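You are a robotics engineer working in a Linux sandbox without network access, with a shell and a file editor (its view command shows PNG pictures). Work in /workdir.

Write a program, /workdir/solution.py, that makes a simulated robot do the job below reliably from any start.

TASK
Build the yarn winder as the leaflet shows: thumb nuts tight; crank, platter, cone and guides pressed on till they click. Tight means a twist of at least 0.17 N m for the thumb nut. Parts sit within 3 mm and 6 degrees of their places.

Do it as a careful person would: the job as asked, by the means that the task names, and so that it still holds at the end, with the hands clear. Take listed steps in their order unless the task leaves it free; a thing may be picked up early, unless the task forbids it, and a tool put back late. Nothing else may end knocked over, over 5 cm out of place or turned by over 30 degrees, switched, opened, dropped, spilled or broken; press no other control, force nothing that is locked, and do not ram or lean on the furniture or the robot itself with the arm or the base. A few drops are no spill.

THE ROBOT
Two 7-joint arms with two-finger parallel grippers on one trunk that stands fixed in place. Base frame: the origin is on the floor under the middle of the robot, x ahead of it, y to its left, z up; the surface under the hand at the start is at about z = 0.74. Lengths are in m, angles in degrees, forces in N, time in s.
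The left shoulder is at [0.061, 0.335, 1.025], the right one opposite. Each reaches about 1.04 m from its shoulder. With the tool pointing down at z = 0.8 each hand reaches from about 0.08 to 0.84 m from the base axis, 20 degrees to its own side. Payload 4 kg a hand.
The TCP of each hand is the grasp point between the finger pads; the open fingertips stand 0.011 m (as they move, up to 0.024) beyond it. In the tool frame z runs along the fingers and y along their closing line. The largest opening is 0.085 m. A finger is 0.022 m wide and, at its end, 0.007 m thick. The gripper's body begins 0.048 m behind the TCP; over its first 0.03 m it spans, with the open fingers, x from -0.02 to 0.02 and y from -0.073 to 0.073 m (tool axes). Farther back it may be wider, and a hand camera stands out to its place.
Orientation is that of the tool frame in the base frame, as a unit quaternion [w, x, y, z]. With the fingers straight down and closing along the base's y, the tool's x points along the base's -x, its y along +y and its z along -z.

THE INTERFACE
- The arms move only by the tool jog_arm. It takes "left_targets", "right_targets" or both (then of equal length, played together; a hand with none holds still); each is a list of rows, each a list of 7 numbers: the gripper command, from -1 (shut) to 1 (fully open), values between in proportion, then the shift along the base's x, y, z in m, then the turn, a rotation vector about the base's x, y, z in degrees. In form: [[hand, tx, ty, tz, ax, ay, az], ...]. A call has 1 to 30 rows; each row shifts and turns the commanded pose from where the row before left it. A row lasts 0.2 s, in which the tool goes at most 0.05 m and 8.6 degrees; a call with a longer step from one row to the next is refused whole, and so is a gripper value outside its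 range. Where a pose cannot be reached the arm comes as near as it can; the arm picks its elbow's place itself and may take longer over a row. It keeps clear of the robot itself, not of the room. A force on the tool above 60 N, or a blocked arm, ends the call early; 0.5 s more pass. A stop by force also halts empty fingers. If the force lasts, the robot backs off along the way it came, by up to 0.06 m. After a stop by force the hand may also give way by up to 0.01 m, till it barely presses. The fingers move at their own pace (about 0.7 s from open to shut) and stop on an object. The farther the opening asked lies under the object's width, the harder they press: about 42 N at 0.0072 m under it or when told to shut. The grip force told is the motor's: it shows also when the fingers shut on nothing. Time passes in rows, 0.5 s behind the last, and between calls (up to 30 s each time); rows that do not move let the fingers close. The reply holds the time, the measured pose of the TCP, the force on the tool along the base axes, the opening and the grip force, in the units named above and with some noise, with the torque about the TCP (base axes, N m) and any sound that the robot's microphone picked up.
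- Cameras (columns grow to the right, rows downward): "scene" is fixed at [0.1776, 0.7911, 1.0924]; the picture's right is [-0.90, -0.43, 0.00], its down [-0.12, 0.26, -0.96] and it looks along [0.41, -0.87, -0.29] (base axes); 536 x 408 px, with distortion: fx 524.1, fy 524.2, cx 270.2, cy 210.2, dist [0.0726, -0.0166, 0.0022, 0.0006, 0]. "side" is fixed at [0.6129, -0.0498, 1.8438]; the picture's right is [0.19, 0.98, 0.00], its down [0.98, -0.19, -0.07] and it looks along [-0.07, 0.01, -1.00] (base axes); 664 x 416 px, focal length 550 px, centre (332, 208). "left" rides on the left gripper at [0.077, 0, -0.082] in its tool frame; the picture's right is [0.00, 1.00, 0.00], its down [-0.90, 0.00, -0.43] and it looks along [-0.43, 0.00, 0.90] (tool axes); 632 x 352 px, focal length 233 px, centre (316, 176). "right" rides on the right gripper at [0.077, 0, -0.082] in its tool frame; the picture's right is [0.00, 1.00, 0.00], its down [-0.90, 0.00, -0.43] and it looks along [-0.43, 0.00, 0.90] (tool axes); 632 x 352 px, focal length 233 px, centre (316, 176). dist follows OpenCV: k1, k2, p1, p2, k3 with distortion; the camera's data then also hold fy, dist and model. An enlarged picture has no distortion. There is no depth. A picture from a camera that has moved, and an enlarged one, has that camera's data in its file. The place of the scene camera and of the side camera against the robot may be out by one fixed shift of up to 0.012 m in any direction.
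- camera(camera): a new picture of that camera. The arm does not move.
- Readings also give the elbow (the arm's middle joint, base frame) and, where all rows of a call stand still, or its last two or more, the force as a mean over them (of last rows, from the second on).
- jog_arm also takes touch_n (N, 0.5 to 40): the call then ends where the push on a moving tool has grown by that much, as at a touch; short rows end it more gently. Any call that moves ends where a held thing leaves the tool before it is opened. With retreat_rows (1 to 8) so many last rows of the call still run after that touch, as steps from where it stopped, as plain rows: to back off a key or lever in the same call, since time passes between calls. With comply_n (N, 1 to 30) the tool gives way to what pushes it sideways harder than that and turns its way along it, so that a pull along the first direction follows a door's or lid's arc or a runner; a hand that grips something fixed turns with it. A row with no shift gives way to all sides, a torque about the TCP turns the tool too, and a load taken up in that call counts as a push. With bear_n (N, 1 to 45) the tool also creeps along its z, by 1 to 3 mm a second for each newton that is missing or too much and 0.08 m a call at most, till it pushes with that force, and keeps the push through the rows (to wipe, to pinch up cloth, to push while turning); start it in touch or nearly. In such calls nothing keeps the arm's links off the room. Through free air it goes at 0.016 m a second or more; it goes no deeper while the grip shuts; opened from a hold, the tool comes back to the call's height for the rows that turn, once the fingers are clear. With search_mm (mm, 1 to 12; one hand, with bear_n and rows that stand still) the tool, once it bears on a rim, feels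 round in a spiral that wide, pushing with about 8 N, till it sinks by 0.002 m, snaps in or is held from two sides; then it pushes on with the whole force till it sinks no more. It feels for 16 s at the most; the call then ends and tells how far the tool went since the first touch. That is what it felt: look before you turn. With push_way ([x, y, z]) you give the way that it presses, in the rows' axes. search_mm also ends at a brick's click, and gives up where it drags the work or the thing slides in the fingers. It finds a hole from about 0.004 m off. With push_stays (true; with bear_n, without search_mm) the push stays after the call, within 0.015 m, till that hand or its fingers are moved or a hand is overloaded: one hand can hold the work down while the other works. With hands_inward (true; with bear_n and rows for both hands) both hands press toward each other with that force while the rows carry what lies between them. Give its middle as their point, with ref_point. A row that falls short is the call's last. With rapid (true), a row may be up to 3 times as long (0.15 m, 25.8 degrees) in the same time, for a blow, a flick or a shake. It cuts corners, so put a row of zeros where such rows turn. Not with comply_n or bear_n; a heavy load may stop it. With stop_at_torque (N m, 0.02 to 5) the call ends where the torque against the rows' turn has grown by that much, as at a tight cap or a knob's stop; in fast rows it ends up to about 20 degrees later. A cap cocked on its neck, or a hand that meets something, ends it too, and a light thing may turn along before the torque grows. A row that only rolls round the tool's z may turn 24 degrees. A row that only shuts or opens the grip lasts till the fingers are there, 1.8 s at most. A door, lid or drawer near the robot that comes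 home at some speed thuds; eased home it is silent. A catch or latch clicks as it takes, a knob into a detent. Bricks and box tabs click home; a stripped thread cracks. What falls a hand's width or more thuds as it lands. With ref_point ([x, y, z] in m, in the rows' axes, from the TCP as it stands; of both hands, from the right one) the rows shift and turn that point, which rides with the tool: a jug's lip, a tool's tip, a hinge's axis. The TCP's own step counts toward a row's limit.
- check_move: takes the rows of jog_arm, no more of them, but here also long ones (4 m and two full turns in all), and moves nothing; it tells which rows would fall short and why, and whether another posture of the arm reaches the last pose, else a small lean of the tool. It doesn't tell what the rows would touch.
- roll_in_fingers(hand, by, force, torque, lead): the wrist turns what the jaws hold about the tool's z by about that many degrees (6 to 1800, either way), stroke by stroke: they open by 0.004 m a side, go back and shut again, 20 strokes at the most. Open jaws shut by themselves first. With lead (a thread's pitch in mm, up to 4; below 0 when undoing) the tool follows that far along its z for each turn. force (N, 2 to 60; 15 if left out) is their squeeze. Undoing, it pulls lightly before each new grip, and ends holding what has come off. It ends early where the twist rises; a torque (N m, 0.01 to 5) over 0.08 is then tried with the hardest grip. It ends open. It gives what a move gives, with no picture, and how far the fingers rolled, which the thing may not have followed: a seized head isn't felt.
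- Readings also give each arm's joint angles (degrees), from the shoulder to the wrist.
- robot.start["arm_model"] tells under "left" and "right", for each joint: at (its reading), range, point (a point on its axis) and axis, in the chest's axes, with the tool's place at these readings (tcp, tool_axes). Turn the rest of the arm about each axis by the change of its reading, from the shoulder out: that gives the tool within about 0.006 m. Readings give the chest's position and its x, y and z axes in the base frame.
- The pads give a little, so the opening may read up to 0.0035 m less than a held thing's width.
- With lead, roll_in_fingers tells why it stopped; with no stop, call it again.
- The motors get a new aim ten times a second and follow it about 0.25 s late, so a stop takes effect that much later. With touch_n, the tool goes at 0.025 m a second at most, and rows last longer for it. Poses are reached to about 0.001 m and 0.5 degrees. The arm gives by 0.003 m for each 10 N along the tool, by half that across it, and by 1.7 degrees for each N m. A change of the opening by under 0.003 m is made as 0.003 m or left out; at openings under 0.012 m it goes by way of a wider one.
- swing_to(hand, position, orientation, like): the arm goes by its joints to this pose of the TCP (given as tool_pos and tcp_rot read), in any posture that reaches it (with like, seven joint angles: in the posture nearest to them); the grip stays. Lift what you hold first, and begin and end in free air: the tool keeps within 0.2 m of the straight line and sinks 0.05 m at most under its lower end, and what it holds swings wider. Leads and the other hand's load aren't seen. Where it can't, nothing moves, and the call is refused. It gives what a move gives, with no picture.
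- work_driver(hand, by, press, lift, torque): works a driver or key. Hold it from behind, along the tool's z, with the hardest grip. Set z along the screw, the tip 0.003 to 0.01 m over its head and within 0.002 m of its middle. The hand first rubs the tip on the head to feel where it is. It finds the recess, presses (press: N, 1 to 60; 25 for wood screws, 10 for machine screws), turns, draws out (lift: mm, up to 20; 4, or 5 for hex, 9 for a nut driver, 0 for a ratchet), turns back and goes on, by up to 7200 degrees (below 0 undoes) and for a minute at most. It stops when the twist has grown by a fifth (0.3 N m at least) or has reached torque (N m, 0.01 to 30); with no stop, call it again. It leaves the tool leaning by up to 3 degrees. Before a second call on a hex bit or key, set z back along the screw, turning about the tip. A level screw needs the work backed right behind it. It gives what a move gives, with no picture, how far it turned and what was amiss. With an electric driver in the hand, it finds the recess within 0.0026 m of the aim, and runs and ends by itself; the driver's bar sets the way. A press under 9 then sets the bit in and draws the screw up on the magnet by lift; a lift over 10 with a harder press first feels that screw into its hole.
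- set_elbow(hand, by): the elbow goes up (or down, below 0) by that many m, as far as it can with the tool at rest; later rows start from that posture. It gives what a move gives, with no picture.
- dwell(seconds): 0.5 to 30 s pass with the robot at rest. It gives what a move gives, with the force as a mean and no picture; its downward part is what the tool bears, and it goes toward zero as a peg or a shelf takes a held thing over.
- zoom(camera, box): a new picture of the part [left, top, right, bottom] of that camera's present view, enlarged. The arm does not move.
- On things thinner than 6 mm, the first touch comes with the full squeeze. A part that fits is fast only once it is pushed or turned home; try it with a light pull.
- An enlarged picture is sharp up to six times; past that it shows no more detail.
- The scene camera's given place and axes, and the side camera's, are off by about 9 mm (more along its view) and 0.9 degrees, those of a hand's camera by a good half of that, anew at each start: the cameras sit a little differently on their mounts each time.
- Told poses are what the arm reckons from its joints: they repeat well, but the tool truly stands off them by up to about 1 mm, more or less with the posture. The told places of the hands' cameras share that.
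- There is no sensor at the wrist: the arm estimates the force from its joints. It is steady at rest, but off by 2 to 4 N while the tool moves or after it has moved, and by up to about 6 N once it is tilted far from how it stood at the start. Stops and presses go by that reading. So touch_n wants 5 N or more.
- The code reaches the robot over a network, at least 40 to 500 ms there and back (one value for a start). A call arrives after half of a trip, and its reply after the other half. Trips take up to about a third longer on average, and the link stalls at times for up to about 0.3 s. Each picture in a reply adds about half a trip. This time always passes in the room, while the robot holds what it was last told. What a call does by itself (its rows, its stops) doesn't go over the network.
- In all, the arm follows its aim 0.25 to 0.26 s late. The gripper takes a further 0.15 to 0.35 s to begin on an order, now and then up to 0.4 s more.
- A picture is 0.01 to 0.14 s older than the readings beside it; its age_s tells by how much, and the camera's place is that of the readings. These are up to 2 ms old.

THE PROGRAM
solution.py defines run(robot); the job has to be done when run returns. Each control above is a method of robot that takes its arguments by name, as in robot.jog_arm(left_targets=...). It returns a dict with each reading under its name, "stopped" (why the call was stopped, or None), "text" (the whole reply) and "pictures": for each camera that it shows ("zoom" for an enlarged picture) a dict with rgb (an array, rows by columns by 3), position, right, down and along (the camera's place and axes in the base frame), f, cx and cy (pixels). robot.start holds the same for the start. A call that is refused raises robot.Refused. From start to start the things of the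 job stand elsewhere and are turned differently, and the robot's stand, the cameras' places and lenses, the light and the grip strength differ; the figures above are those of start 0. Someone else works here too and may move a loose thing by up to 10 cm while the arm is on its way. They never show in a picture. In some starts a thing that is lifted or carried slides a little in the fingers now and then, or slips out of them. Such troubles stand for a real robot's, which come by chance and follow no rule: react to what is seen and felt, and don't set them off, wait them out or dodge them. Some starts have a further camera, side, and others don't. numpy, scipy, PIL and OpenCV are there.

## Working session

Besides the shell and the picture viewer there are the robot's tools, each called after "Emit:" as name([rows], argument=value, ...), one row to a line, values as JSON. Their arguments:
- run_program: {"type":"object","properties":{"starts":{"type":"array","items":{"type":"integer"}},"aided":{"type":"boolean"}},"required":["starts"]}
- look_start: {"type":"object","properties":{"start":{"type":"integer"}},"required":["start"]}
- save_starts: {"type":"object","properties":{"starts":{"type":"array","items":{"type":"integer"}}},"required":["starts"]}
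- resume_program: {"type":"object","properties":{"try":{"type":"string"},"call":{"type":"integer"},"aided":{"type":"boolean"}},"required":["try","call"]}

Start 0 reads:
time: 0.0
left_tool_pos: [0.5304, 0.1174, 1.0037]
left_tcp_rot: [0.0, 0.001, 1.0, 0.0]
left_ft_force: [0.0, 0.0, 0.0]
left_torque: [0.0, 0.0, 0.0]
left_opening: 0.0851
left_gripper_force: 0.1
left_joint angles: [7.6, 33.3, -29.7, 73.0, 16.2, 77.8, 143.4]
left_elbow: [0.2871, 0.3059, 1.3782]
right_tool_pos: [0.4753, -0.3851, 1.0897]
right_tcp_rot: [0.001, 0.0, 1.0, 0.0]
right_ft_force: [0.0, 0.0, 0.0]
right_torque: [0.0, 0.0, 0.0]
right_opening: 0.0851
right_gripper_force: 0.0
right_joint angles: [35.0, 20.9, 62.7, 82.9, -18.5, 87.3, -153.0]
right_elbow: [0.1919, -0.248, 1.4158]
chest position: [-0.0001, -0.0, 1.0247]
chest axes: [[1.0, 0.0, 0.0], [0.0, 1.0, 0.0], [0.0, 0.0, 1.0]]
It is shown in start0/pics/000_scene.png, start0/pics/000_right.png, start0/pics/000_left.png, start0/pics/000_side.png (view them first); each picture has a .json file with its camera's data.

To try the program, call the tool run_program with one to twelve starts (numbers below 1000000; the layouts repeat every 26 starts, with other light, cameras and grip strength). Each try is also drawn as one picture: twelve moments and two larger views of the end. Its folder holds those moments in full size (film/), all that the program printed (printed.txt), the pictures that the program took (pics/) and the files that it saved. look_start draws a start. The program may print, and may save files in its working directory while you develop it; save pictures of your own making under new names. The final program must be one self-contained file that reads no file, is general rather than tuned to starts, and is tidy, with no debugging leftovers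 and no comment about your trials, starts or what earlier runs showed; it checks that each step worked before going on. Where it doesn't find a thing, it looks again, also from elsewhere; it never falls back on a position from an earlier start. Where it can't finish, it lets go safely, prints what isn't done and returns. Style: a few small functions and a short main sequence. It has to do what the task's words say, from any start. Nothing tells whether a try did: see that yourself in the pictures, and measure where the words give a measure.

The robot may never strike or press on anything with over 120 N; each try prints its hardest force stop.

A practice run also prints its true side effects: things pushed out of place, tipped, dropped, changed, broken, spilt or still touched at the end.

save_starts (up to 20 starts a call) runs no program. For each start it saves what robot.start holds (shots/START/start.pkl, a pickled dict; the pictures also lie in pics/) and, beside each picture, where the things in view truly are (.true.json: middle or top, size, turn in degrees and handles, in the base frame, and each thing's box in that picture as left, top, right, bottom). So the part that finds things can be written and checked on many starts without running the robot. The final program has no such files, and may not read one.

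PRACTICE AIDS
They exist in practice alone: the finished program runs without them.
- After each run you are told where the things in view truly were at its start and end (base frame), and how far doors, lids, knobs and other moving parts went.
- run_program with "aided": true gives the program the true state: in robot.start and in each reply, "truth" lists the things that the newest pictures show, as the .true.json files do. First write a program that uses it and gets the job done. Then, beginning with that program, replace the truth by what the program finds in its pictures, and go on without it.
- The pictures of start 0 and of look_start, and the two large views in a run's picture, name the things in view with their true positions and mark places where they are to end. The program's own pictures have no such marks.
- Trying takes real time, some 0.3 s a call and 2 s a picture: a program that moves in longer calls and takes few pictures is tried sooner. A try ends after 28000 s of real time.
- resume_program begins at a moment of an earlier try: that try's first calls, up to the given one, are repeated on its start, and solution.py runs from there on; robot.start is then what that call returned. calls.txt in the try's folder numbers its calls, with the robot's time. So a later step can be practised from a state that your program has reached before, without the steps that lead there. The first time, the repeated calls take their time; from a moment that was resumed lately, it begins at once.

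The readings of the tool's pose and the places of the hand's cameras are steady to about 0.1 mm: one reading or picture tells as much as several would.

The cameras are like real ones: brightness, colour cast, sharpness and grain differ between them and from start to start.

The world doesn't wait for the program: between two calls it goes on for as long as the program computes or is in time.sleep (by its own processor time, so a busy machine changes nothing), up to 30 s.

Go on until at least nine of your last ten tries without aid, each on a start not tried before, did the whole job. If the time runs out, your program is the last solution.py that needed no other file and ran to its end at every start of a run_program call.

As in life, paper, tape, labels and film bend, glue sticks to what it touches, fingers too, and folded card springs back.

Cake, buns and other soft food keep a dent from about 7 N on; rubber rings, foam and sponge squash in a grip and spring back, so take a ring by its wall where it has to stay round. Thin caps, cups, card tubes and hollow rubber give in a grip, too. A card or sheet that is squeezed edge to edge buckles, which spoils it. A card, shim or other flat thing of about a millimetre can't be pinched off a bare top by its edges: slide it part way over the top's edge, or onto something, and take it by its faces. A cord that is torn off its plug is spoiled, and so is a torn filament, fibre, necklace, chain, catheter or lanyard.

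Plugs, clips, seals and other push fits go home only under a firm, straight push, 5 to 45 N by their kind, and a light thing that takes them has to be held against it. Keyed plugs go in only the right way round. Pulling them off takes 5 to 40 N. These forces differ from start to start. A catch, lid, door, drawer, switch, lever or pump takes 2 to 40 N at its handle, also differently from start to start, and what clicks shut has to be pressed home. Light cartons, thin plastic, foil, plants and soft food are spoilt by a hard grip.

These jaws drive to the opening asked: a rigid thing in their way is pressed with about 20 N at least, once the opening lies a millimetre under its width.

```bash
cd /workdir; ls -laR . | head -50; for f in start0/pics/*.json; do echo $f; cat $f; echo; done; nproc; free -g; python3 -c "import cv2, scipy, numpy; print(cv2.__version__, scipy.__version__, numpy.__version__)"
```

```text
.:
total 16
drwxr-xr-x  4 agent agent 4096 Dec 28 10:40 .
drwxr-xr-x 22 root  root  4096 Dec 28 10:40 ..
drwxr-xr-x  2 agent agent 4096 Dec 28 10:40 pics
drwxr-xr-x  3 agent agent 4096 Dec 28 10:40 start0

./pics:
total 8
drwxr-xr-x 2 agent agent 4096 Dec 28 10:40 .
drwxr-xr-x 4 agent agent 4096 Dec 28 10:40 ..

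./start0:
total 12
drwxr-xr-x 3 agent agent 4096 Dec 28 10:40 .
drwxr-xr-x 4 agent agent 4096 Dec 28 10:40 ..
drwxr-xr-x 2 agent agent 4096 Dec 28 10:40 pics

./start0/pics:
total 1336
drwxr-xr-x 2 agent agent   4096 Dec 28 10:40 .
drwxr-xr-x 3 agent agent   4096 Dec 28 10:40 ..
-rw-r--r-- 1 agent agent    196 Jan  1  1970 000_left.json
-rw-r--r-- 1 agent agent 293541 Jan  1  1970 000_left.png
-rw-r--r-- 1 agent agent    197 Jan  1  1970 000_right.json
-rw-r--r-- 1 agent agent 294753 Jan  1  1970 000_right.png
-rw-r--r-- 1 agent agent    277 Jan  1  1970 000_scene.json
-rw-r--r-- 1 agent agent 294559 Jan  1  1970 000_scene.png
-rw-r--r-- 1 agent agent    198 Jan  1  1970 000_side.json
-rw-r--r-- 1 agent agent 456043 Jan  1  1970 000_side.png
start0/pics/000_left.json
{"position": [0.4537, 0.1177, 1.0845], "right": [0.0015, 1.0, -0.001], "down": [0.9033, -0.0009, 0.4291], "along": [0.4291, -0.0015, -0.9033], "f": 232.9, "cx": 316.0, "cy": 176.0, "age_s": 0.118}
start0/pics/000_right.json
{"position": [0.3986, -0.3858, 1.1715], "right": [0.0001, 1.0, -0.0013], "down": [0.9026, 0.0005, 0.4304], "along": [0.4304, -0.0012, -0.9026], "f": 232.9, "cx": 316.0, "cy": 176.0, "age_s": 0.119}
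start0/pics/000_scene.json
{"position": [0.1776, 0.7911, 1.0924], "right": [-0.9036, -0.4283, 0.0], "down": [-0.1222, 0.2578, -0.9584], "along": [0.4105, -0.8661, -0.2853], "f": 524.1, "cx": 270.2, "cy": 210.2, "fy": 524.2, "dist": [0.0726, -0.0166, 0.0022, 0.0006, 0], "model": "radial", "age_s": 0.121}
start0/pics/000_side.json
{"position": [0.6129, -0.0498, 1.8438], "right": [0.1949, 0.9808, 0.0], "down": [0.9781, -0.1943, -0.0748], "along": [-0.0734, 0.0146, -0.9972], "f": 549.5, "cx": 332.0, "cy": 208.0, "age_s": 0.113}
2
               total        used        free      shared  buff/cache   available
Mem:               3           0           3           0           0           3
Swap:              0           0           0
4.12.0 1.16.1 2.3.5
```

View /workdir/start0/pics/000_scene.png

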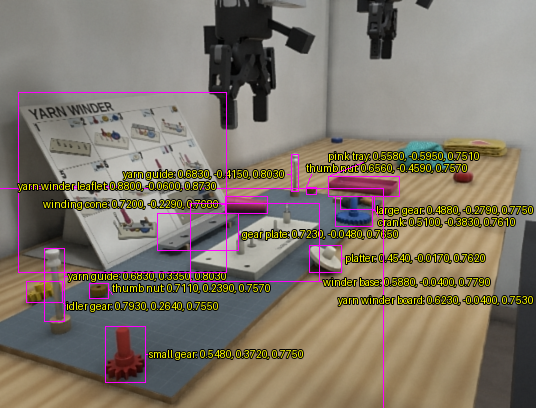

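View /workdir/start0/pics/000_side.png

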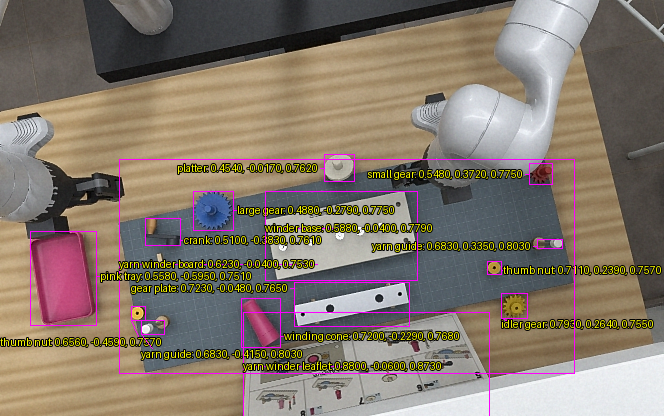

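View /workdir/start0/pics/000_left.png

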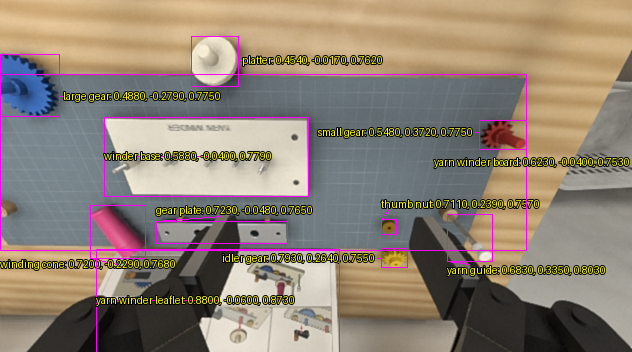

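View /workdir/start0/pics/000_right.png

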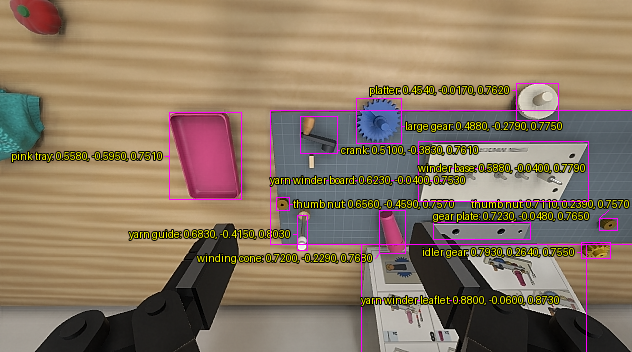

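Emit:
save_starts(starts=[0,1,2,3,4,5,6,7,8,9,10,11,12,13,14,15,16,17,18,19])

```text
shots/0: start.pkl, pics/000_scene.true.json, pics/000_right.true.json, pics/000_left.true.json, pics/000_side.true.json
shots/1: start.pkl, pics/000_scene.true.json, pics/000_right.true.json, pics/000_left.true.json, pics/000_side.true.json
shots/2: start.pkl, pics/000_scene.true.json, pics/000_right.true.json, pics/000_left.true.json, pics/000_side.true.json
shots/3: start.pkl, pics/000_scene.true.json, pics/000_right.true.json, pics/000_left.true.json, pics/000_side.true.json
shots/4: start.pkl, pics/000_scene.true.json, pics/000_right.true.json, pics/000_left.true.json, pics/000_side.true.json
shots/5: start.pkl, pics/000_scene.true.json, pics/000_right.true.json, pics/000_left.true.json, pics/000_side.true.json
shots/6: start.pkl, pics/000_scene.true.json, pics/000_right.true.json, pics/000_left.true.json, pics/000_side.true.json
shots/7: start.pkl, pics/000_scene.true.json, pics/000_right.true.json, pics/000_left.true.json, pics/000_side.true.json
shots/8: start.pkl, pics/000_scene.true.json, pics/000_right.true.json, pics/000_left.true.json, pics/000_side.true.json
shots/9: start.pkl, pics/000_scene.true.json, pics/000_right.true.json, pics/000_left.true.json, pics/000_side.true.json
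shots/10: start.pkl, pics/000_scene.true.json, pics/000_right.true.json, pics/000_left.true.json, pics/000_side.true.json
shots/11: start.pkl, pics/000_scene.true.json, pics/000_right.true.json, pics/000_left.true.json, pics/000_side.true.json
shots/12: start.pkl, pics/000_scene.true.json, pics/000_right.true.json, pics/000_left.true.json, pics/000_side.true.json
shots/13: start.pkl, pics/000_scene.true.json, pics/000_right.true.json, pics/000_left.true.json, pics/000_side.true.json
shots/14: start.pkl, pics/000_scene.true.json, pics/000_right.true.json, pics/000_left.true.json, pics/000_side.true.json
shots/15: start.pkl, pics/000_scene.true.json, pics/000_right.true.json, pics/000_left.true.json, pics/000_side.true.json
shots/16: start.pkl, pics/000_scene.true.json, pics/000_right.true.json, pics/000_left.true.json, pics/000_side.true.json
shots/17: start.pkl, pics/000_scene.true.json, pics/000_right.true.json, pics/000_left.true.json, pics/000_side.true.json
shots/18: start.pkl, pics/000_scene.true.json, pics/000_right.true.json, pics/000_left.true.json, pics/000_side.true.json
shots/19: start.pkl, pics/000_scene.true.json, pics/000_right.true.json, pics/000_left.true.json, pics/000_side.true.json
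```

```bash
cd /workdir; ls -R shots | head -40; ls pics | head; cat shots/0/*.true.json 2>/dev/null | head -c 6000
```

```text
shots:
0
1
10
11
12
13
14
15
16
17
18
19
2
3
4
5
6
7
8
9

shots/0:
pics
start.pkl

shots/0/pics:
000_left.json
000_left.png
000_left.true.json
000_right.json
000_right.png
000_right.true.json
000_scene.json
000_scene.png
000_scene.true.json
000_side.json
000_side.png
000_side.true.json
```

```bash
cd /workdir; cat shots/0/pics/000_side.true.json; echo; python3 -c "
import pickle
s=pickle.load(open('shots/0/start.pkl','rb'))
for k,v in s.items():
    if k=='pictures':
        for c,p in v.items(): print(c,{a:(b.shape if a=='rgb' else b) for a,b in p.items()})
    else: print(k,repr(v))
"
```

```text
{"time_s": 0.0, "things": [{"name": "large gear", "centre": [0.488, -0.279, 0.775], "size": [0.077, 0.077, 0.05], "yaw": 167.0, "tilt": 0, "foot_top_z": [0.75, 0.8], "box": [193, 191, 233, 230]}, {"name": "idler gear", "centre": [0.793, 0.264, 0.755], "size": [0.046, 0.047, 0.02], "yaw": 179.0, "tilt": 14, "foot_top_z": [0.739, 0.77], "box": [501, 293, 527, 318]}, {"name": "small gear", "centre": [0.548, 0.372, 0.775], "size": [0.041, 0.041, 0.05], "yaw": 164.0, "tilt": 0, "foot_top_z": [0.75, 0.8], "box": [529, 163, 552, 184]}, {"name": "gear plate", "centre": [0.723, -0.048, 0.765], "size": [0.22, 0.04, 0.006], "yaw": -90.0, "tilt": 0, "foot_top_z": [0.762, 0.768], "box": [294, 282, 409, 326]}, {"name": "thumb nut", "centre": [0.711, 0.239, 0.757], "size": [0.025, 0.025, 0.014], "yaw": -179.0, "tilt": 0, "foot_top_z": [0.75, 0.764], "box": [487, 261, 501, 274]}, {"name": "yarn guide", "centre": [0.683, 0.335, 0.803], "size": [0.016, 0.016, 0.107], "yaw": -90.0, "tilt": 0, "foot_top_z": [0.75, 0.857], "box": [537, 239, 562, 248]}, {"name": "thumb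 nut", "centre": [0.656, -0.459, 0.757], "size": [0.025, 0.025, 0.014], "yaw": 46.0, "tilt": 0, "foot_top_z": [0.75, 0.764], "box": [131, 306, 145, 320]}, {"name": "yarn guide", "centre": [0.683, -0.415, 0.803], "size": [0.016, 0.016, 0.107], "yaw": -90.0, "tilt": 0, "foot_top_z": [0.75, 0.857], "box": [141, 320, 164, 334]}, {"name": "crank", "centre": [0.51, -0.383, 0.761], "size": [0.067, 0.024, 0.05], "yaw": -105.0, "tilt": 90, "foot_top_z": [0.747, 0.775], "box": [145, 218, 180, 245]}, {"name": "platter", "centre": [0.454, -0.017, 0.762], "size": [0.06, 0.06, 0.038], "yaw": 41.0, "tilt": 29, "foot_top_z": [0.726, 0.798], "box": [324, 154, 354, 181]}, {"name": "winding cone", "centre": [0.72, -0.229, 0.768], "size": [0.038, 0.038, 0.09], "yaw": -159.0, "tilt": 93, "foot_top_z": [0.746, 0.789], "box": [241, 298, 280, 347]}, {"name": "winder base", "centre": [0.588, -0.04, 0.779], "size": [0.28, 0.12, 0.058], "yaw": -90.0, "tilt": 0, "foot_top_z": [0.75, 0.808], "box": [265, 191, 417, 280]}, {"name": "yarn winder board", "centre": [0.623, -0.04, 0.753], "size": [0.86, 0.3, 0.026], "yaw": -90.0, "tilt": 0, "foot_top_z": [0.74, 0.766], "box": [119, 159, 574, 373]}, {"name": "pink tray", "centre": [0.558, -0.595, 0.751], "size": [0.17, 0.1, 0.022], "yaw": 0.0, "tilt": 0, "foot_top_z": [0.74, 0.762], "box": [30, 231, 96, 325]}, {"name": "yarn winder leaflet", "centre": [0.88, -0.06, 0.873], "size": [0.42, 0.193, 0.265], "yaw": -89.0, "tilt": 0, "foot_top_z": [0.74, 1.005], "box": [243, 312, 489, 416]}]}
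stopped None
text 'time: 0.0\nleft_tool_pos: [0.5304, 0.1174, 1.0037]\nleft_tcp_rot: [0.0, 0.001, 1.0, 0.0]\nleft_ft_force: [0.0, 0.0, 0.0]\nleft_torque: [0.0, 0.0, 0.0]\nleft_opening: 0.0851\nleft_gripper_force: 0.1\nleft_joint angles: [7.6, 33.3, -29.7, 73.0, 16.2, 77.8, 143.4]\nleft_elbow: [0.2871, 0.3059, 1.3782]\nright_tool_pos: [0.4753, -0.3851, 1.0897]\nright_tcp_rot: [0.001, 0.0, 1.0, 0.0]\nright_ft_force: [0.0, 0.0, 0.0]\nright_torque: [0.0, 0.0, 0.0]\nright_opening: 0.0851\nright_gripper_force: 0.0\nright_joint angles: [35.0, 20.9, 62.7, 82.9, -18.5, 87.3, -153.0]\nright_elbow: [0.1919, -0.248, 1.4158]\nchest position: [-0.0001, -0.0, 1.0247]\nchest axes: [[1.0, 0.0, 0.0], [0.0, 1.0, 0.0], [0.0, 0.0, 1.0]]'
time 0.0
left_tool_pos [0.5304, 0.1174, 1.0037]
left_tcp_rot [0.0, 0.001, 1.0, 0.0]
left_ft_force [0.0, 0.0, 0.0]
left_torque [0.0, 0.0, 0.0]
left_opening 0.0851
left_gripper_force 0.1
left_joint angles [7.6, 33.3, -29.7, 73.0, 16.2, 77.8, 143.4]
left_elbow [0.2871, 0.3059, 1.3782]
right_tool_pos [0.4753, -0.3851, 1.0897]
right_tcp_rot [0.001, 0.0, 1.0, 0.0]
right_ft_force [0.0, 0.0, 0.0]
right_torque [0.0, 0.0, 0.0]
right_opening 0.0851
right_gripper_force 0.0
right_joint angles [35.0, 20.9, 62.7, 82.9, -18.5, 87.3, -153.0]
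right_elbow [0.1919, -0.248, 1.4158]
chest position [-0.0001, -0.0, 1.0247]
chest axes [[1.0, 0.0, 0.0], [0.0, 1.0, 0.0], [0.0, 0.0, 1.0]]
scene {'position': array([0.1776, 0.7911, 1.0924]), 'right': array([-0.9036, -0.4283,  0.    ]), 'down': array([-0.1222,  0.2578, -0.9584]), 'along': array([ 0.4105, -0.8661, -0.2853]), 'f': 524.1, 'cx': 270.2, 'cy': 210.2, 'fy': 524.2, 'dist': array([ 0.0726, -0.0166,  0.0022,  0.0006,  0.    ]), 'model': 'radial', 'age_s': 0.121, 'rgb': (408, 536, 3)}
right {'position': array([ 0.3986, -0.3858,  1.1715]), 'right': array([ 1.0e-04,  1.0e+00, -1.3e-03]), 'down': array([9.026e-01, 5.000e-04, 4.304e-01]), 'along': array([ 0.4304, -0.0012, -0.9026]), 'f': 232.9, 'cx': 316.0, 'cy': 176.0, 'age_s': 0.119, 'rgb': (352, 632, 3)}
left {'position': array([0.4537, 0.1177, 1.0845]), 'right': array([ 0.0015,  1.    , -0.001 ]), 'down': array([ 9.033e-01, -9.000e-04,  4.291e-01]), 'along': array([ 0.4291, -0.0015, -0.9033]), 'f': 232.9, 'cx': 316.0, 'cy': 176.0, 'age_s': 0.118, 'rgb': (352, 632, 3)}
side {'position': array([ 0.6129, -0.0498,  1.8438]), 'right': array([0.1949, 0.9808, 0.    ]), 'down': array([ 0.9781, -0.1943, -0.0748]), 'along': array([-0.0734,  0.0146, -0.9972]), 'f': 549.5, 'cx': 332.0, 'cy': 208.0, 'age_s': 0.113, 'rgb': (416, 664, 3)}
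arm_model {'left': {'at': [7.57, 33.34, -29.75, 72.98, 16.2, 77.8, 143.44], 'range': [[-175.0, 175.0], [-126.0, 126.0], [-175.0, 175.0], [2.0, 145.0], [-175.0, 175.0], [-117.0, 117.0], [-175.0, 175.0]], 'point': [[0.06, 0.33, -0.1284], [0.0607, 0.3353, 0.0], [0.1762, 0.3264, 0.1758], [0.2874, 0.3061, 0.3533], [0.4476, 0.1794, 0.3109], [0.5306, 0.1175, 0.2884], [0.5304, 0.1175, 0.121]], 'axis': [[0.0, 0.0, -1.0], [0.1317, 0.9913, 0.0], [0.5448, -0.0724, 0.8355], [0.5253, 0.8061, -0.2727], [0.7845, -0.5828, -0.2117], [0.5964, 0.8027, 0.0], [-0.0004, 0.0003, -1.0]], 'slides': [False, False, False, False, False, False, False], 'tcp': [0.5304, 0.1175, -0.0211], 'tool_axes': [[-1.0, 0.0009, 0.0004], [0.0009, 1.0, 0.0003], [-0.0004, 0.0003, -1.0]]}, 'right': {'at': [34.98, 20.89, 62.72, 82.85, -18.51, 87.3, -152.97], 'range': [[-175.0, 175.0], [-126.0, 126.0], [-175.0, 175.0], [2.0, 145.0], [-175.0, 175.0], [-117.0, 117.0], [-175.0, 175.0]], 'point': [[0.06, -0.33, -0.1284], [0.0631, -0.3344, 0.0], [0.1282, -0.2966, 0.1966], [0.1923, -0.2482, 0.3911], [0.3805, -0.3373, 0.3795], [0.4749, -0.3851, 0.3746], [0.4751, -0.385, 0.2072]], 'axis': [[0.0, 0.0, 1.0], [-0.5734, 0.8193, 0.0], [-0.2922, -0.2044, -0.9343], [0.4175, 0.8516, -0.3169], [-0.8901, 0.4535, 0.0459], [0.4539, 0.891, 0.0002], [-0.0011, 0.0004, 1.0]], 'slides': [False, False, False, False, False, False, False], 'tcp': [0.4753, -0.3851, 0.0651], 'tool_axes': [[-1.0, -0.0006, -0.0011], [-0.0006, 1.0, -0.0004], [0.0011, -0.0004, -1.0]]}}
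```

Emit:
save_starts(starts=[20,21,22,23,24,25])

```text
shots/20: start.pkl, pics/000_scene.true.json, pics/000_right.true.json, pics/000_left.true.json, pics/000_side.true.json
shots/21: start.pkl, pics/000_scene.true.json, pics/000_right.true.json, pics/000_left.true.json, pics/000_side.true.json
shots/22: start.pkl, pics/000_scene.true.json, pics/000_right.true.json, pics/000_left.true.json, pics/000_side.true.json
shots/23: start.pkl, pics/000_scene.true.json, pics/000_right.true.json, pics/000_left.true.json, pics/000_side.true.json
shots/24: start.pkl, pics/000_scene.true.json, pics/000_right.true.json, pics/000_left.true.json, pics/000_side.true.json
shots/25: start.pkl, pics/000_scene.true.json, pics/000_right.true.json, pics/000_left.true.json, pics/000_side.true.json
```

```bash
cd /workdir; cat > /tmp/m.py <<'E'
import pickle,json,glob,numpy as np,cv2
for i in range(26):
    s=pickle.load(open(f'shots/{i}/start.pkl','rb'))
    T={}
    seen=set()
    L=[]
    for f in glob.glob(f'shots/{i}/pics/*.true.json'):
        for t in json.load(open(f))['things']:
            k=(t['name'],tuple(t['centre']))
            if k not in seen: seen.add(k);L.append(t)
    print('==',i,list(s['pictures']),s['left_tool_pos'],s['right_tool_pos'],s['chest position'])
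    for t in sorted(L,key=lambda t:t['name']):
        print('   ',t['name'],t['centre'],t['size'],t['yaw'],t['tilt'],t['foot_top_z'], {k:v for k,v in t.items() if k not in('name','centre','size','yaw','tilt','foot_top_z','box')} or '')
E
python3 /tmp/m.py > /tmp/all.txt; head -130 /tmp/all.txt; grep == /tmp/all.txt
```

```text
== 0 ['scene', 'right', 'left', 'side'] [0.5304, 0.1174, 1.0037] [0.4753, -0.3851, 1.0897] [-0.0001, -0.0, 1.0247]
    crank [0.51, -0.383, 0.761] [0.067, 0.024, 0.05] -105.0 90 [0.747, 0.775] 
    gear plate [0.723, -0.048, 0.765] [0.22, 0.04, 0.006] -90.0 0 [0.762, 0.768] 
    idler gear [0.793, 0.264, 0.755] [0.046, 0.047, 0.02] 179.0 14 [0.739, 0.77] 
    large gear [0.488, -0.279, 0.775] [0.077, 0.077, 0.05] 167.0 0 [0.75, 0.8] 
    pink tray [0.558, -0.595, 0.751] [0.17, 0.1, 0.022] 0.0 0 [0.74, 0.762] 
    platter [0.454, -0.017, 0.762] [0.06, 0.06, 0.038] 41.0 29 [0.726, 0.798] 
    small gear [0.548, 0.372, 0.775] [0.041, 0.041, 0.05] 164.0 0 [0.75, 0.8] 
    thumb nut [0.711, 0.239, 0.757] [0.025, 0.025, 0.014] -179.0 0 [0.75, 0.764] 
    thumb nut [0.656, -0.459, 0.757] [0.025, 0.025, 0.014] 46.0 0 [0.75, 0.764] 
    winder base [0.588, -0.04, 0.779] [0.28, 0.12, 0.058] -90.0 0 [0.75, 0.808] 
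    winding cone [0.72, -0.229, 0.768] [0.038, 0.038, 0.09] -159.0 93 [0.746, 0.789] 
    yarn guide [0.683, 0.335, 0.803] [0.016, 0.016, 0.107] -90.0 0 [0.75, 0.857] 
    yarn guide [0.683, -0.415, 0.803] [0.016, 0.016, 0.107] -90.0 0 [0.75, 0.857] 
    yarn winder board [0.623, -0.04, 0.753] [0.86, 0.3, 0.026] -90.0 0 [0.74, 0.766] 
    yarn winder leaflet [0.88, -0.06, 0.873] [0.42, 0.193, 0.265] -89.0 0 [0.74, 1.005] 
== 1 ['scene', 'right', 'left', 'side'] [0.3756, 0.0245, 1.0539] [0.4518, -0.3035, 1.0723] [0.0, 0.0, 1.0249]
    crank [0.562, -0.389, 0.761] [0.067, 0.024, 0.05] -174.0 90 [0.747, 0.775] 
    gear plate [0.723, -0.098, 0.765] [0.22, 0.04, 0.006] -90.0 0 [0.762, 0.768] 
    idler gear [0.725, 0.109, 0.76] [0.046, 0.047, 0.02] 112.0 0 [0.75, 0.77] 
    large gear [0.498, -0.298, 0.775] [0.077, 0.077, 0.05] 48.0 0 [0.75, 0.8] 
    platter [0.458, 0.008, 0.759] [0.06, 0.06, 0.038] 156.0 0 [0.74, 0.778] 
    small gear [0.507, 0.109, 0.775] [0.041, 0.041, 0.05] -102.0 0 [0.75, 0.8] 
    thumb nut [0.603, 0.174, 0.757] [0.025, 0.025, 0.014] 166.0 0 [0.75, 0.764] 
    thumb nut [0.644, -0.42, 0.757] [0.025, 0.025, 0.014] -155.0 0 [0.75, 0.764] 
    winder base [0.588, -0.09, 0.779] [0.28, 0.12, 0.058] -90.0 0 [0.75, 0.808] 
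    winding cone [0.715, -0.27, 0.768] [0.038, 0.038, 0.09] 67.0 93 [0.746, 0.789] 
    yarn guide [0.683, 0.285, 0.803] [0.016, 0.016, 0.107] -90.0 0 [0.75, 0.857] 
    yarn guide [0.683, -0.465, 0.803] [0.016, 0.016, 0.107] -90.0 0 [0.75, 0.857] 
    yarn winder board [0.623, -0.09, 0.753] [0.86, 0.3, 0.026] -90.0 0 [0.74, 0.766] 
== 2 ['scene', 'right', 'left', 'side'] [0.4566, 0.2958, 1.084] [0.5177, -0.1657, 1.0135] [-0.0001, 0.0, 1.0249]
    crank [0.46, -0.163, 0.757] [0.067, 0.024, 0.05] 100.0 70 [0.732, 0.781] 
    gear plate [0.723, 0.102, 0.765] [0.22, 0.04, 0.006] -90.0 0 [0.762, 0.768] 
    idler gear [0.597, 0.405, 0.76] [0.046, 0.047, 0.02] 17.0 0 [0.75, 0.77] 
    large gear [0.573, -0.094, 0.775] [0.077, 0.077, 0.05] 19.0 0 [0.75, 0.8] 
    pink tray [0.558, -0.445, 0.751] [0.17, 0.1, 0.022] 0.0 0 [0.74, 0.762] 
    platter [0.508, 0.443, 0.769] [0.06, 0.06, 0.038] -115.0 0 [0.75, 0.788] 
    small gear [0.486, 0.358, 0.775] [0.041, 0.041, 0.05] 179.0 0 [0.75, 0.8] 
    thumb nut [0.767, 0.399, 0.757] [0.025, 0.025, 0.014] 165.0 0 [0.75, 0.764] 
    thumb nut [0.653, -0.159, 0.757] [0.025, 0.025, 0.014] 6.0 0 [0.75, 0.764] 
    winder base [0.588, 0.11, 0.779] [0.28, 0.12, 0.058] -90.0 0 [0.75, 0.808] 
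    winding cone [0.738, -0.099, 0.768] [0.038, 0.038, 0.09] 66.0 93 [0.746, 0.789] 
    yarn guide [0.683, 0.485, 0.803] [0.016, 0.016, 0.107] -90.0 0 [0.75, 0.857] 
    yarn guide [0.683, -0.265, 0.803] [0.016, 0.016, 0.107] -90.0 0 [0.75, 0.857] 
    yarn winder board [0.623, 0.11, 0.753] [0.86, 0.3, 0.026] -90.0 0 [0.74, 0.766] 
== 3 ['scene', 'right', 'left', 'side'] [0.5049, 0.201, 1.0362] [0.5259, -0.3409, 0.9968] [-0.0002, 0.0, 1.0247]
    crank [0.545, -0.311, 0.761] [0.067, 0.024, 0.05] 126.0 90 [0.747, 0.775] 
    gear plate [0.723, 0.052, 0.765] [0.22, 0.04, 0.006] -90.0 0 [0.762, 0.768] 
    idler gear [0.755, 0.371, 0.76] [0.046, 0.047, 0.02] -121.0 0 [0.75, 0.77] 
    large gear [0.476, -0.159, 0.775] [0.077, 0.077, 0.05] -151.0 0 [0.75, 0.8] 
    pink tray [0.558, -0.495, 0.751] [0.17, 0.1, 0.022] 0.0 0 [0.74, 0.762] 
    platter [0.46, 0.207, 0.759] [0.06, 0.06, 0.038] -9.0 0 [0.74, 0.778] 
    small gear [0.486, 0.038, 0.775] [0.041, 0.041, 0.05] -171.0 0 [0.75, 0.8] 
    thumb nut [0.639, 0.372, 0.757] [0.025, 0.025, 0.014] 59.0 0 [0.75, 0.764] 
    thumb nut [0.62, -0.307, 0.757] [0.025, 0.025, 0.014] 25.0 0 [0.75, 0.764] 
    winder base [0.588, 0.06, 0.779] [0.28, 0.12, 0.058] -90.0 0 [0.75, 0.808] 
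    winding cone [0.688, -0.123, 0.768] [0.038, 0.038, 0.09] -173.0 93 [0.746, 0.789] 
    yarn guide [0.683, 0.435, 0.803] [0.016, 0.016, 0.107] -90.0 0 [0.75, 0.857] 
    yarn guide [0.683, -0.315, 0.803] [0.016, 0.016, 0.107] -90.0 0 [0.75, 0.857] 
    yarn winder board [0.623, 0.06, 0.753] [0.86, 0.3, 0.026] -90.0 0 [0.74, 0.766] 
    yarn winder leaflet [0.872, 0.087, 0.873] [0.42, 0.193, 0.265] -90.0 0 [0.74, 1.005] 
== 4 ['scene', 'right', 'left', 'side'] [0.4437, 0.12, 1.0742] [0.4563, -0.296, 1.0298] [0.0001, -0.0, 1.0247]
    crank [0.641, -0.407, 0.761] [0.067, 0.024, 0.05] -108.0 90 [0.747, 0.775] 
    gear plate [0.773, -0.048, 0.765] [0.22, 0.04, 0.006] -90.0 0 [0.762, 0.768] 
    idler gear [0.644, 0.385, 0.76] [0.046, 0.047, 0.02] -87.0 0 [0.75, 0.77] 
    large gear [0.516, -0.305, 0.774] [0.077, 0.077, 0.05] 123.0 16 [0.735, 0.813] 
    pink tray [0.608, -0.595, 0.751] [0.17, 0.1, 0.022] 0.0 0 [0.74, 0.762] 
    platter [0.564, 0.29, 0.769] [0.06, 0.06, 0.038] 42.0 0 [0.75, 0.788] 
    small gear [0.599, 0.202, 0.775] [0.041, 0.041, 0.05] 31.0 0 [0.75, 0.8] 
    thumb nut [0.672, 0.246, 0.757] [0.025, 0.025, 0.014] -164.0 0 [0.75, 0.764] 
    thumb nut [0.658, -0.356, 0.757] [0.025, 0.025, 0.014] 77.0 0 [0.75, 0.764] 
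    winder base [0.638, -0.04, 0.779] [0.28, 0.12, 0.058] -90.0 0 [0.75, 0.808] 
    winding cone [0.781, -0.227, 0.768] [0.038, 0.038, 0.09] 98.0 93 [0.746, 0.789] 
    yarn guide [0.733, 0.335, 0.803] [0.016, 0.016, 0.107] -90.0 0 [0.75, 0.857] 
    yarn guide [0.733, -0.415, 0.803] [0.016, 0.016, 0.107] -90.0 0 [0.75, 0.857] 
    yarn winder board [0.673, -0.04, 0.753] [0.86, 0.3, 0.026] -90.0 0 [0.74, 0.766] 
== 5 ['scene', 'right', 'left', 'side'] [0.508, 0.1931, 0.9958] [0.4963, -0.2212, 1.0461] [0.0001, -0.0001, 1.0248]
    crank [0.548, -0.302, 0.761] [0.067, 0.024, 0.05] -11.0 90 [0.747, 0.775] 
    gear plate [0.723, 0.002, 0.765] [0.22, 0.04, 0.006] -90.0 0 [0.762, 0.768] 
    idler gear [0.627, 0.462, 0.755] [0.046, 0.047, 0.02] 5.0 14 [0.738, 0.771] 
    large gear [0.494, -0.214, 0.775] [0.077, 0.077, 0.05] -28.0 0 [0.75, 0.8] 
    pink tray [0.558, -0.545, 0.751] [0.17, 0.1, 0.022] 0.0 0 [0.74, 0.762] 
    platter [0.476, 0.271, 0.769] [0.06, 0.06, 0.038] -76.0 0 [0.75, 0.788] 
    small gear [0.551, 0.278, 0.775] [0.041, 0.041, 0.05] 9.0 0 [0.75, 0.8] 
    thumb nut [0.713, 0.272, 0.757] [0.025, 0.025, 0.014] -141.0 0 [0.75, 0.764] 
    thumb nut [0.722, -0.239, 0.757] [0.025, 0.025, 0.014] 43.0 0 [0.75, 0.764] 
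    winder base [0.588, 0.01, 0.779] [0.28, 0.12, 0.058] -90.0 0 [0.75, 0.808] 
    winding cone [0.7, -0.156, 0.768] [0.038, 0.038, 0.09] 126.0 93 [0.746, 0.789] 
    yarn guide [0.683, 0.385, 0.803] [0.016, 0.016, 0.107] -90.0 0 [0.75, 0.857] 
    yarn guide [0.683, -0.365, 0.803] [0.016, 0.016, 0.107] -90.0 0 [0.75, 0.857] 
    yarn winder board [0.623, 0.01, 0.753] [0.86, 0.3, 0.026] -90.0 0 [0.74, 0.766] 
    yarn winder leaflet [0.87, 0.01, 0.873] [0.42, 0.193, 0.265] -90.0 0 [0.74, 1.005] 
== 6 ['scene', 'right', 'left', 'side'] [0.4474, 0.1072, 1.0362] [0.4857, -0.2439, 1.0329] [-0.0001, -0.0, 1.0249]
    crank [0.524, -0.37, 0.761] [0.067, 0.024, 0.05] -71.0 90 [0.747, 0.775] 
    gear plate [0.723, 0.002, 0.765] [0.22, 0.04, 0.006] -90.0 0 [0.762, 0.768] 
    idler gear [0.772, 0.339, 0.76] [0.046, 0.047, 0.02] 28.0 0 [0.75, 0.77] 
    large gear [0.462, -0.207, 0.773] [0.077, 0.077, 0.05] -167.0 14 [0.738, 0.808] 
    pink tray [0.558, -0.545, 0.751] [0.17, 0.1, 0.022] 0.0 0 [0.74, 0.762] 
    platter [0.52, 0.393, 0.769] [0.06, 0.06, 0.038] -75.0 0 [0.75, 0.788] 
    small gear [0.514, 0.228, 0.775] [0.041, 0.041, 0.05] 70.0 0 [0.75, 0.8] 
    thumb nut [0.616, 0.451, 0.749] [0.025, 0.025, 0.014] -112.0 22 [0.737, 0.762] 
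    thumb nut [0.619, -0.282, 0.757] [0.025, 0.025, 0.014] -78.0 0 [0.75, 0.764] 
    winder base [0.588, 0.01, 0.779] [0.28, 0.12, 0.058] -90.0 0 [0.75, 0.808] 
    winding cone [0.695, -0.176, 0.768] [0.038, 0.038, 0.09] 75.0 93 [0.746, 0.789] 
    yarn guide [0.683, 0.385, 0.803] [0.016, 0.016, 0.107] -90.0 0 [0.75, 0.857] 
    yarn guide [0.683, -0.365, 0.803] [0.016, 0.016, 0.107] -90.0 0 [0.75, 0.857] 
    yarn winder board [0.623, 0.01, 0.753] [0.86, 0.3, 0.026] -90.0 0 [0.74, 0.766] 
== 7 ['scene', 'right', 'left', 'side'] [0.4392, 0.135, 1.0619] [0.5059, -0.3712, 1.0062] [-0.0, -0.0001, 1.0247]
    crank [0.601, -0.398, 0.761] [0.067, 0.024, 0.05] -96.0 90 [0.747, 0.775] 
    gear plate [0.773, 0.002, 0.765] [0.22, 0.04, 0.006] -90.0 0 [0.762, 0.768] 
    idler gear [0.841, 0.301, 0.755] [0.046, 0.047, 0.02] -80.0 15 [0.738, 0.772] 
    large gear [0.575, -0.223, 0.775] [0.077, 0.077, 0.05] -18.0 0 [0.75, 0.8] 
    pink tray [0.608, -0.545, 0.751] [0.17, 0.1, 0.022] 0.0 0 [0.74, 0.762] 
    platter [0.566, 0.308, 0.769] [0.06, 0.06, 0.038] 142.0 0 [0.75, 0.788] 
    small gear [0.536, -0.077, 0.775] [0.041, 0.041, 0.05] 52.0 0 [0.75, 0.8] 
    thumb nut [0.671, 0.374, 0.757] [0.025, 0.025, 0.014] -16.0 0 [0.75, 0.764] 
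    thumb nut [0.746, -0.314, 0.757] [0.025, 0.025, 0.014] -166.0 0 [0.75, 0.764] 
    winder base [0.638, 0.01, 0.779] [0.28, 0.12, 0.058] -90.0 0 [0.75, 0.808] 
    winding cone [0.777, -0.206, 0.768] [0.038, 0.038, 0.09] 128.0 93 [0.746, 0.789] 
    yarn guide [0.733, 0.385, 0.803] [0.016, 0.016, 0.107] -90.0 0 [0.75, 0.857] 
    yarn guide [0.733, -0.365, 0.803] [0.016, 0.016, 0.107] -90.0 0 [0.75, 0.857] 
    yarn winder board [0.673, 0.01, 0.753] [0.86, 0.3, 0.026] -90.0 0 [0.74, 0.766] 
== 8 ['scene', 'right', 'left', 'side'] [0.5083, 0.1913, 1.0477] [0.4796, -0.2559, 1.0298] [-0.0001, 0.0001, 1.0248]
    crank [0.557, -0.353, 0.761] [0.067, 0.024, 0.05] -4.0 90 [0.747, 0.775] 
    gear plate [0.773, 0.052, 0.765] [0.22, 0.04, 0.006] -90.0 0 [0.762, 0.768] 
    idler gear [0.761, 0.513, 0.755] [0.046, 0.047, 0.02] 105.0 13 [0.738, 0.771] 
    large gear [0.585, -0.142, 0.775] [0.077, 0.077, 0.05] -73.0 0 [0.75, 0.8] 
    pink tray [0.608, -0.495, 0.751] [0.17, 0.1, 0.022] 0.0 0 [0.74, 0.762] 
    platter [0.583, 0.297, 0.769] [0.06, 0.06, 0.038] -85.0 0 [0.75, 0.788] 
    small gear [0.504, 0.263, 0.77] [0.041, 0.041, 0.05] -173.0 19 [0.739, 0.801] 
== 0 ['scene', 'right', 'left', 'side'] [0.5304, 0.1174, 1.0037] [0.4753, -0.3851, 1.0897] [-0.0001, -0.0, 1.0247]
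== 1 ['scene', 'right', 'left', 'side'] [0.3756, 0.0245, 1.0539] [0.4518, -0.3035, 1.0723] [0.0, 0.0, 1.0249]
== 2 ['scene', 'right', 'left', 'side'] [0.4566, 0.2958, 1.084] [0.5177, -0.1657, 1.0135] [-0.0001, 0.0, 1.0249]
== 3 ['scene', 'right', 'left', 'side'] [0.5049, 0.201, 1.0362] [0.5259, -0.3409, 0.9968] [-0.0002, 0.0, 1.0247]
== 4 ['scene', 'right', 'left', 'side'] [0.4437, 0.12, 1.0742] [0.4563, -0.296, 1.0298] [0.0001, -0.0, 1.0247]
== 5 ['scene', 'right', 'left', 'side'] [0.508, 0.1931, 0.9958] [0.4963, -0.2212, 1.0461] [0.0001, -0.0001, 1.0248]
== 6 ['scene', 'right', 'left', 'side'] [0.4474, 0.1072, 1.0362] [0.4857, -0.2439, 1.0329] [-0.0001, -0.0, 1.0249]
== 7 ['scene', 'right', 'left', 'side'] [0.4392, 0.135, 1.0619] [0.5059, -0.3712, 1.0062] [-0.0, -0.0001, 1.0247]
== 8 ['scene', 'right', 'left', 'side'] [0.5083, 0.1913, 1.0477] [0.4796, -0.2559, 1.0298] [-0.0001, 0.0001, 1.0248]
== 9 ['scene', 'right', 'left', 'side'] [0.4948, 0.2251, 1.007] [0.508, -0.1912, 1.0384] [-0.0002, 0.0, 1.025]
== 10 ['scene', 'right', 'left', 'side'] [0.5175, 0.1652, 1.0263] [0.5253, -0.3426, 1.0117] [-0.0, -0.0003, 1.0248]
== 11 ['scene', 'right', 'left', 'side'] [0.4969, 0.219, 0.9929] [0.4713, -0.271, 1.0752] [0.0001, 0.0001, 1.0248]
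== 12 ['scene', 'right', 'left', 'side'] [0.376, 0.0203, 1.0089] [0.4904, -0.3904, 0.9941] [0.0, -0.0001, 1.0248]
== 13 ['scene', 'right', 'left', 'side'] [0.5354, 0.0939, 0.9992] [0.4303, -0.3321, 1.0599] [-0.0001, -0.0001, 1.0249]
== 14 ['scene', 'right', 'left', 'side'] [0.5146, 0.1744, 1.0347] [0.4913, -0.2315, 1.0637] [-0.0, -0.0001, 1.0248]
== 15 ['scene', 'right', 'left', 'side'] [0.5362, 0.0886, 1.0092] [0.4594, -0.2913, 1.0833] [0.0001, 0.0, 1.0248]
== 16 ['scene', 'right', 'left', 'side'] [0.5035, 0.2046, 1.0392] [0.3098, -0.5731, 1.0763] [0.0001, -0.0001, 1.0249]
== 17 ['scene', 'right', 'left', 'side'] [0.4928, 0.2274, 1.0383] [0.4925, -0.2301, 1.0434] [-0.0, -0.0001, 1.0249]
== 18 ['scene', 'right', 'left', 'side'] [0.3737, 0.0447, 1.0594] [0.4946, -0.3487, 0.9946] [-0.0001, -0.0001, 1.0249]
== 19 ['scene', 'right', 'left', 'side'] [0.5035, 0.2047, 1.0109] [0.4075, -0.2132, 1.0993] [-0.0001, -0.0001, 1.0246]
== 20 ['scene', 'right', 'left', 'side'] [0.5225, 0.1485, 1.0022] [0.4892, -0.3115, 0.9916] [-0.0001, 0.0001, 1.025]
== 21 ['scene', 'right', 'left', 'side'] [0.3168, 0.566, 1.0832] [0.412, -0.2047, 1.0999] [0.0001, 0.0002, 1.0248]
== 22 ['scene', 'right', 'left', 'side'] [0.4509, 0.0895, 1.0418] [0.476, -0.2636, 1.0377] [-0.0001, -0.0001, 1.0247]
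== 23 ['scene', 'right', 'left', 'side'] [0.4557, 0.0628, 1.0992] [0.5085, -0.3659, 1.0238] [-0.0, 0.0002, 1.0247]
== 24 ['scene', 'right', 'left', 'side'] [0.4439, 0.1206, 1.0416] [0.461, -0.2877, 1.0971] [0.0001, 0.0001, 1.0249]
== 25 ['scene', 'right', 'left', 'side'] [0.4682, 0.2771, 1.0658] [0.4254, -0.1733, 1.066] [0.0002, -0.0001, 1.0247]
```

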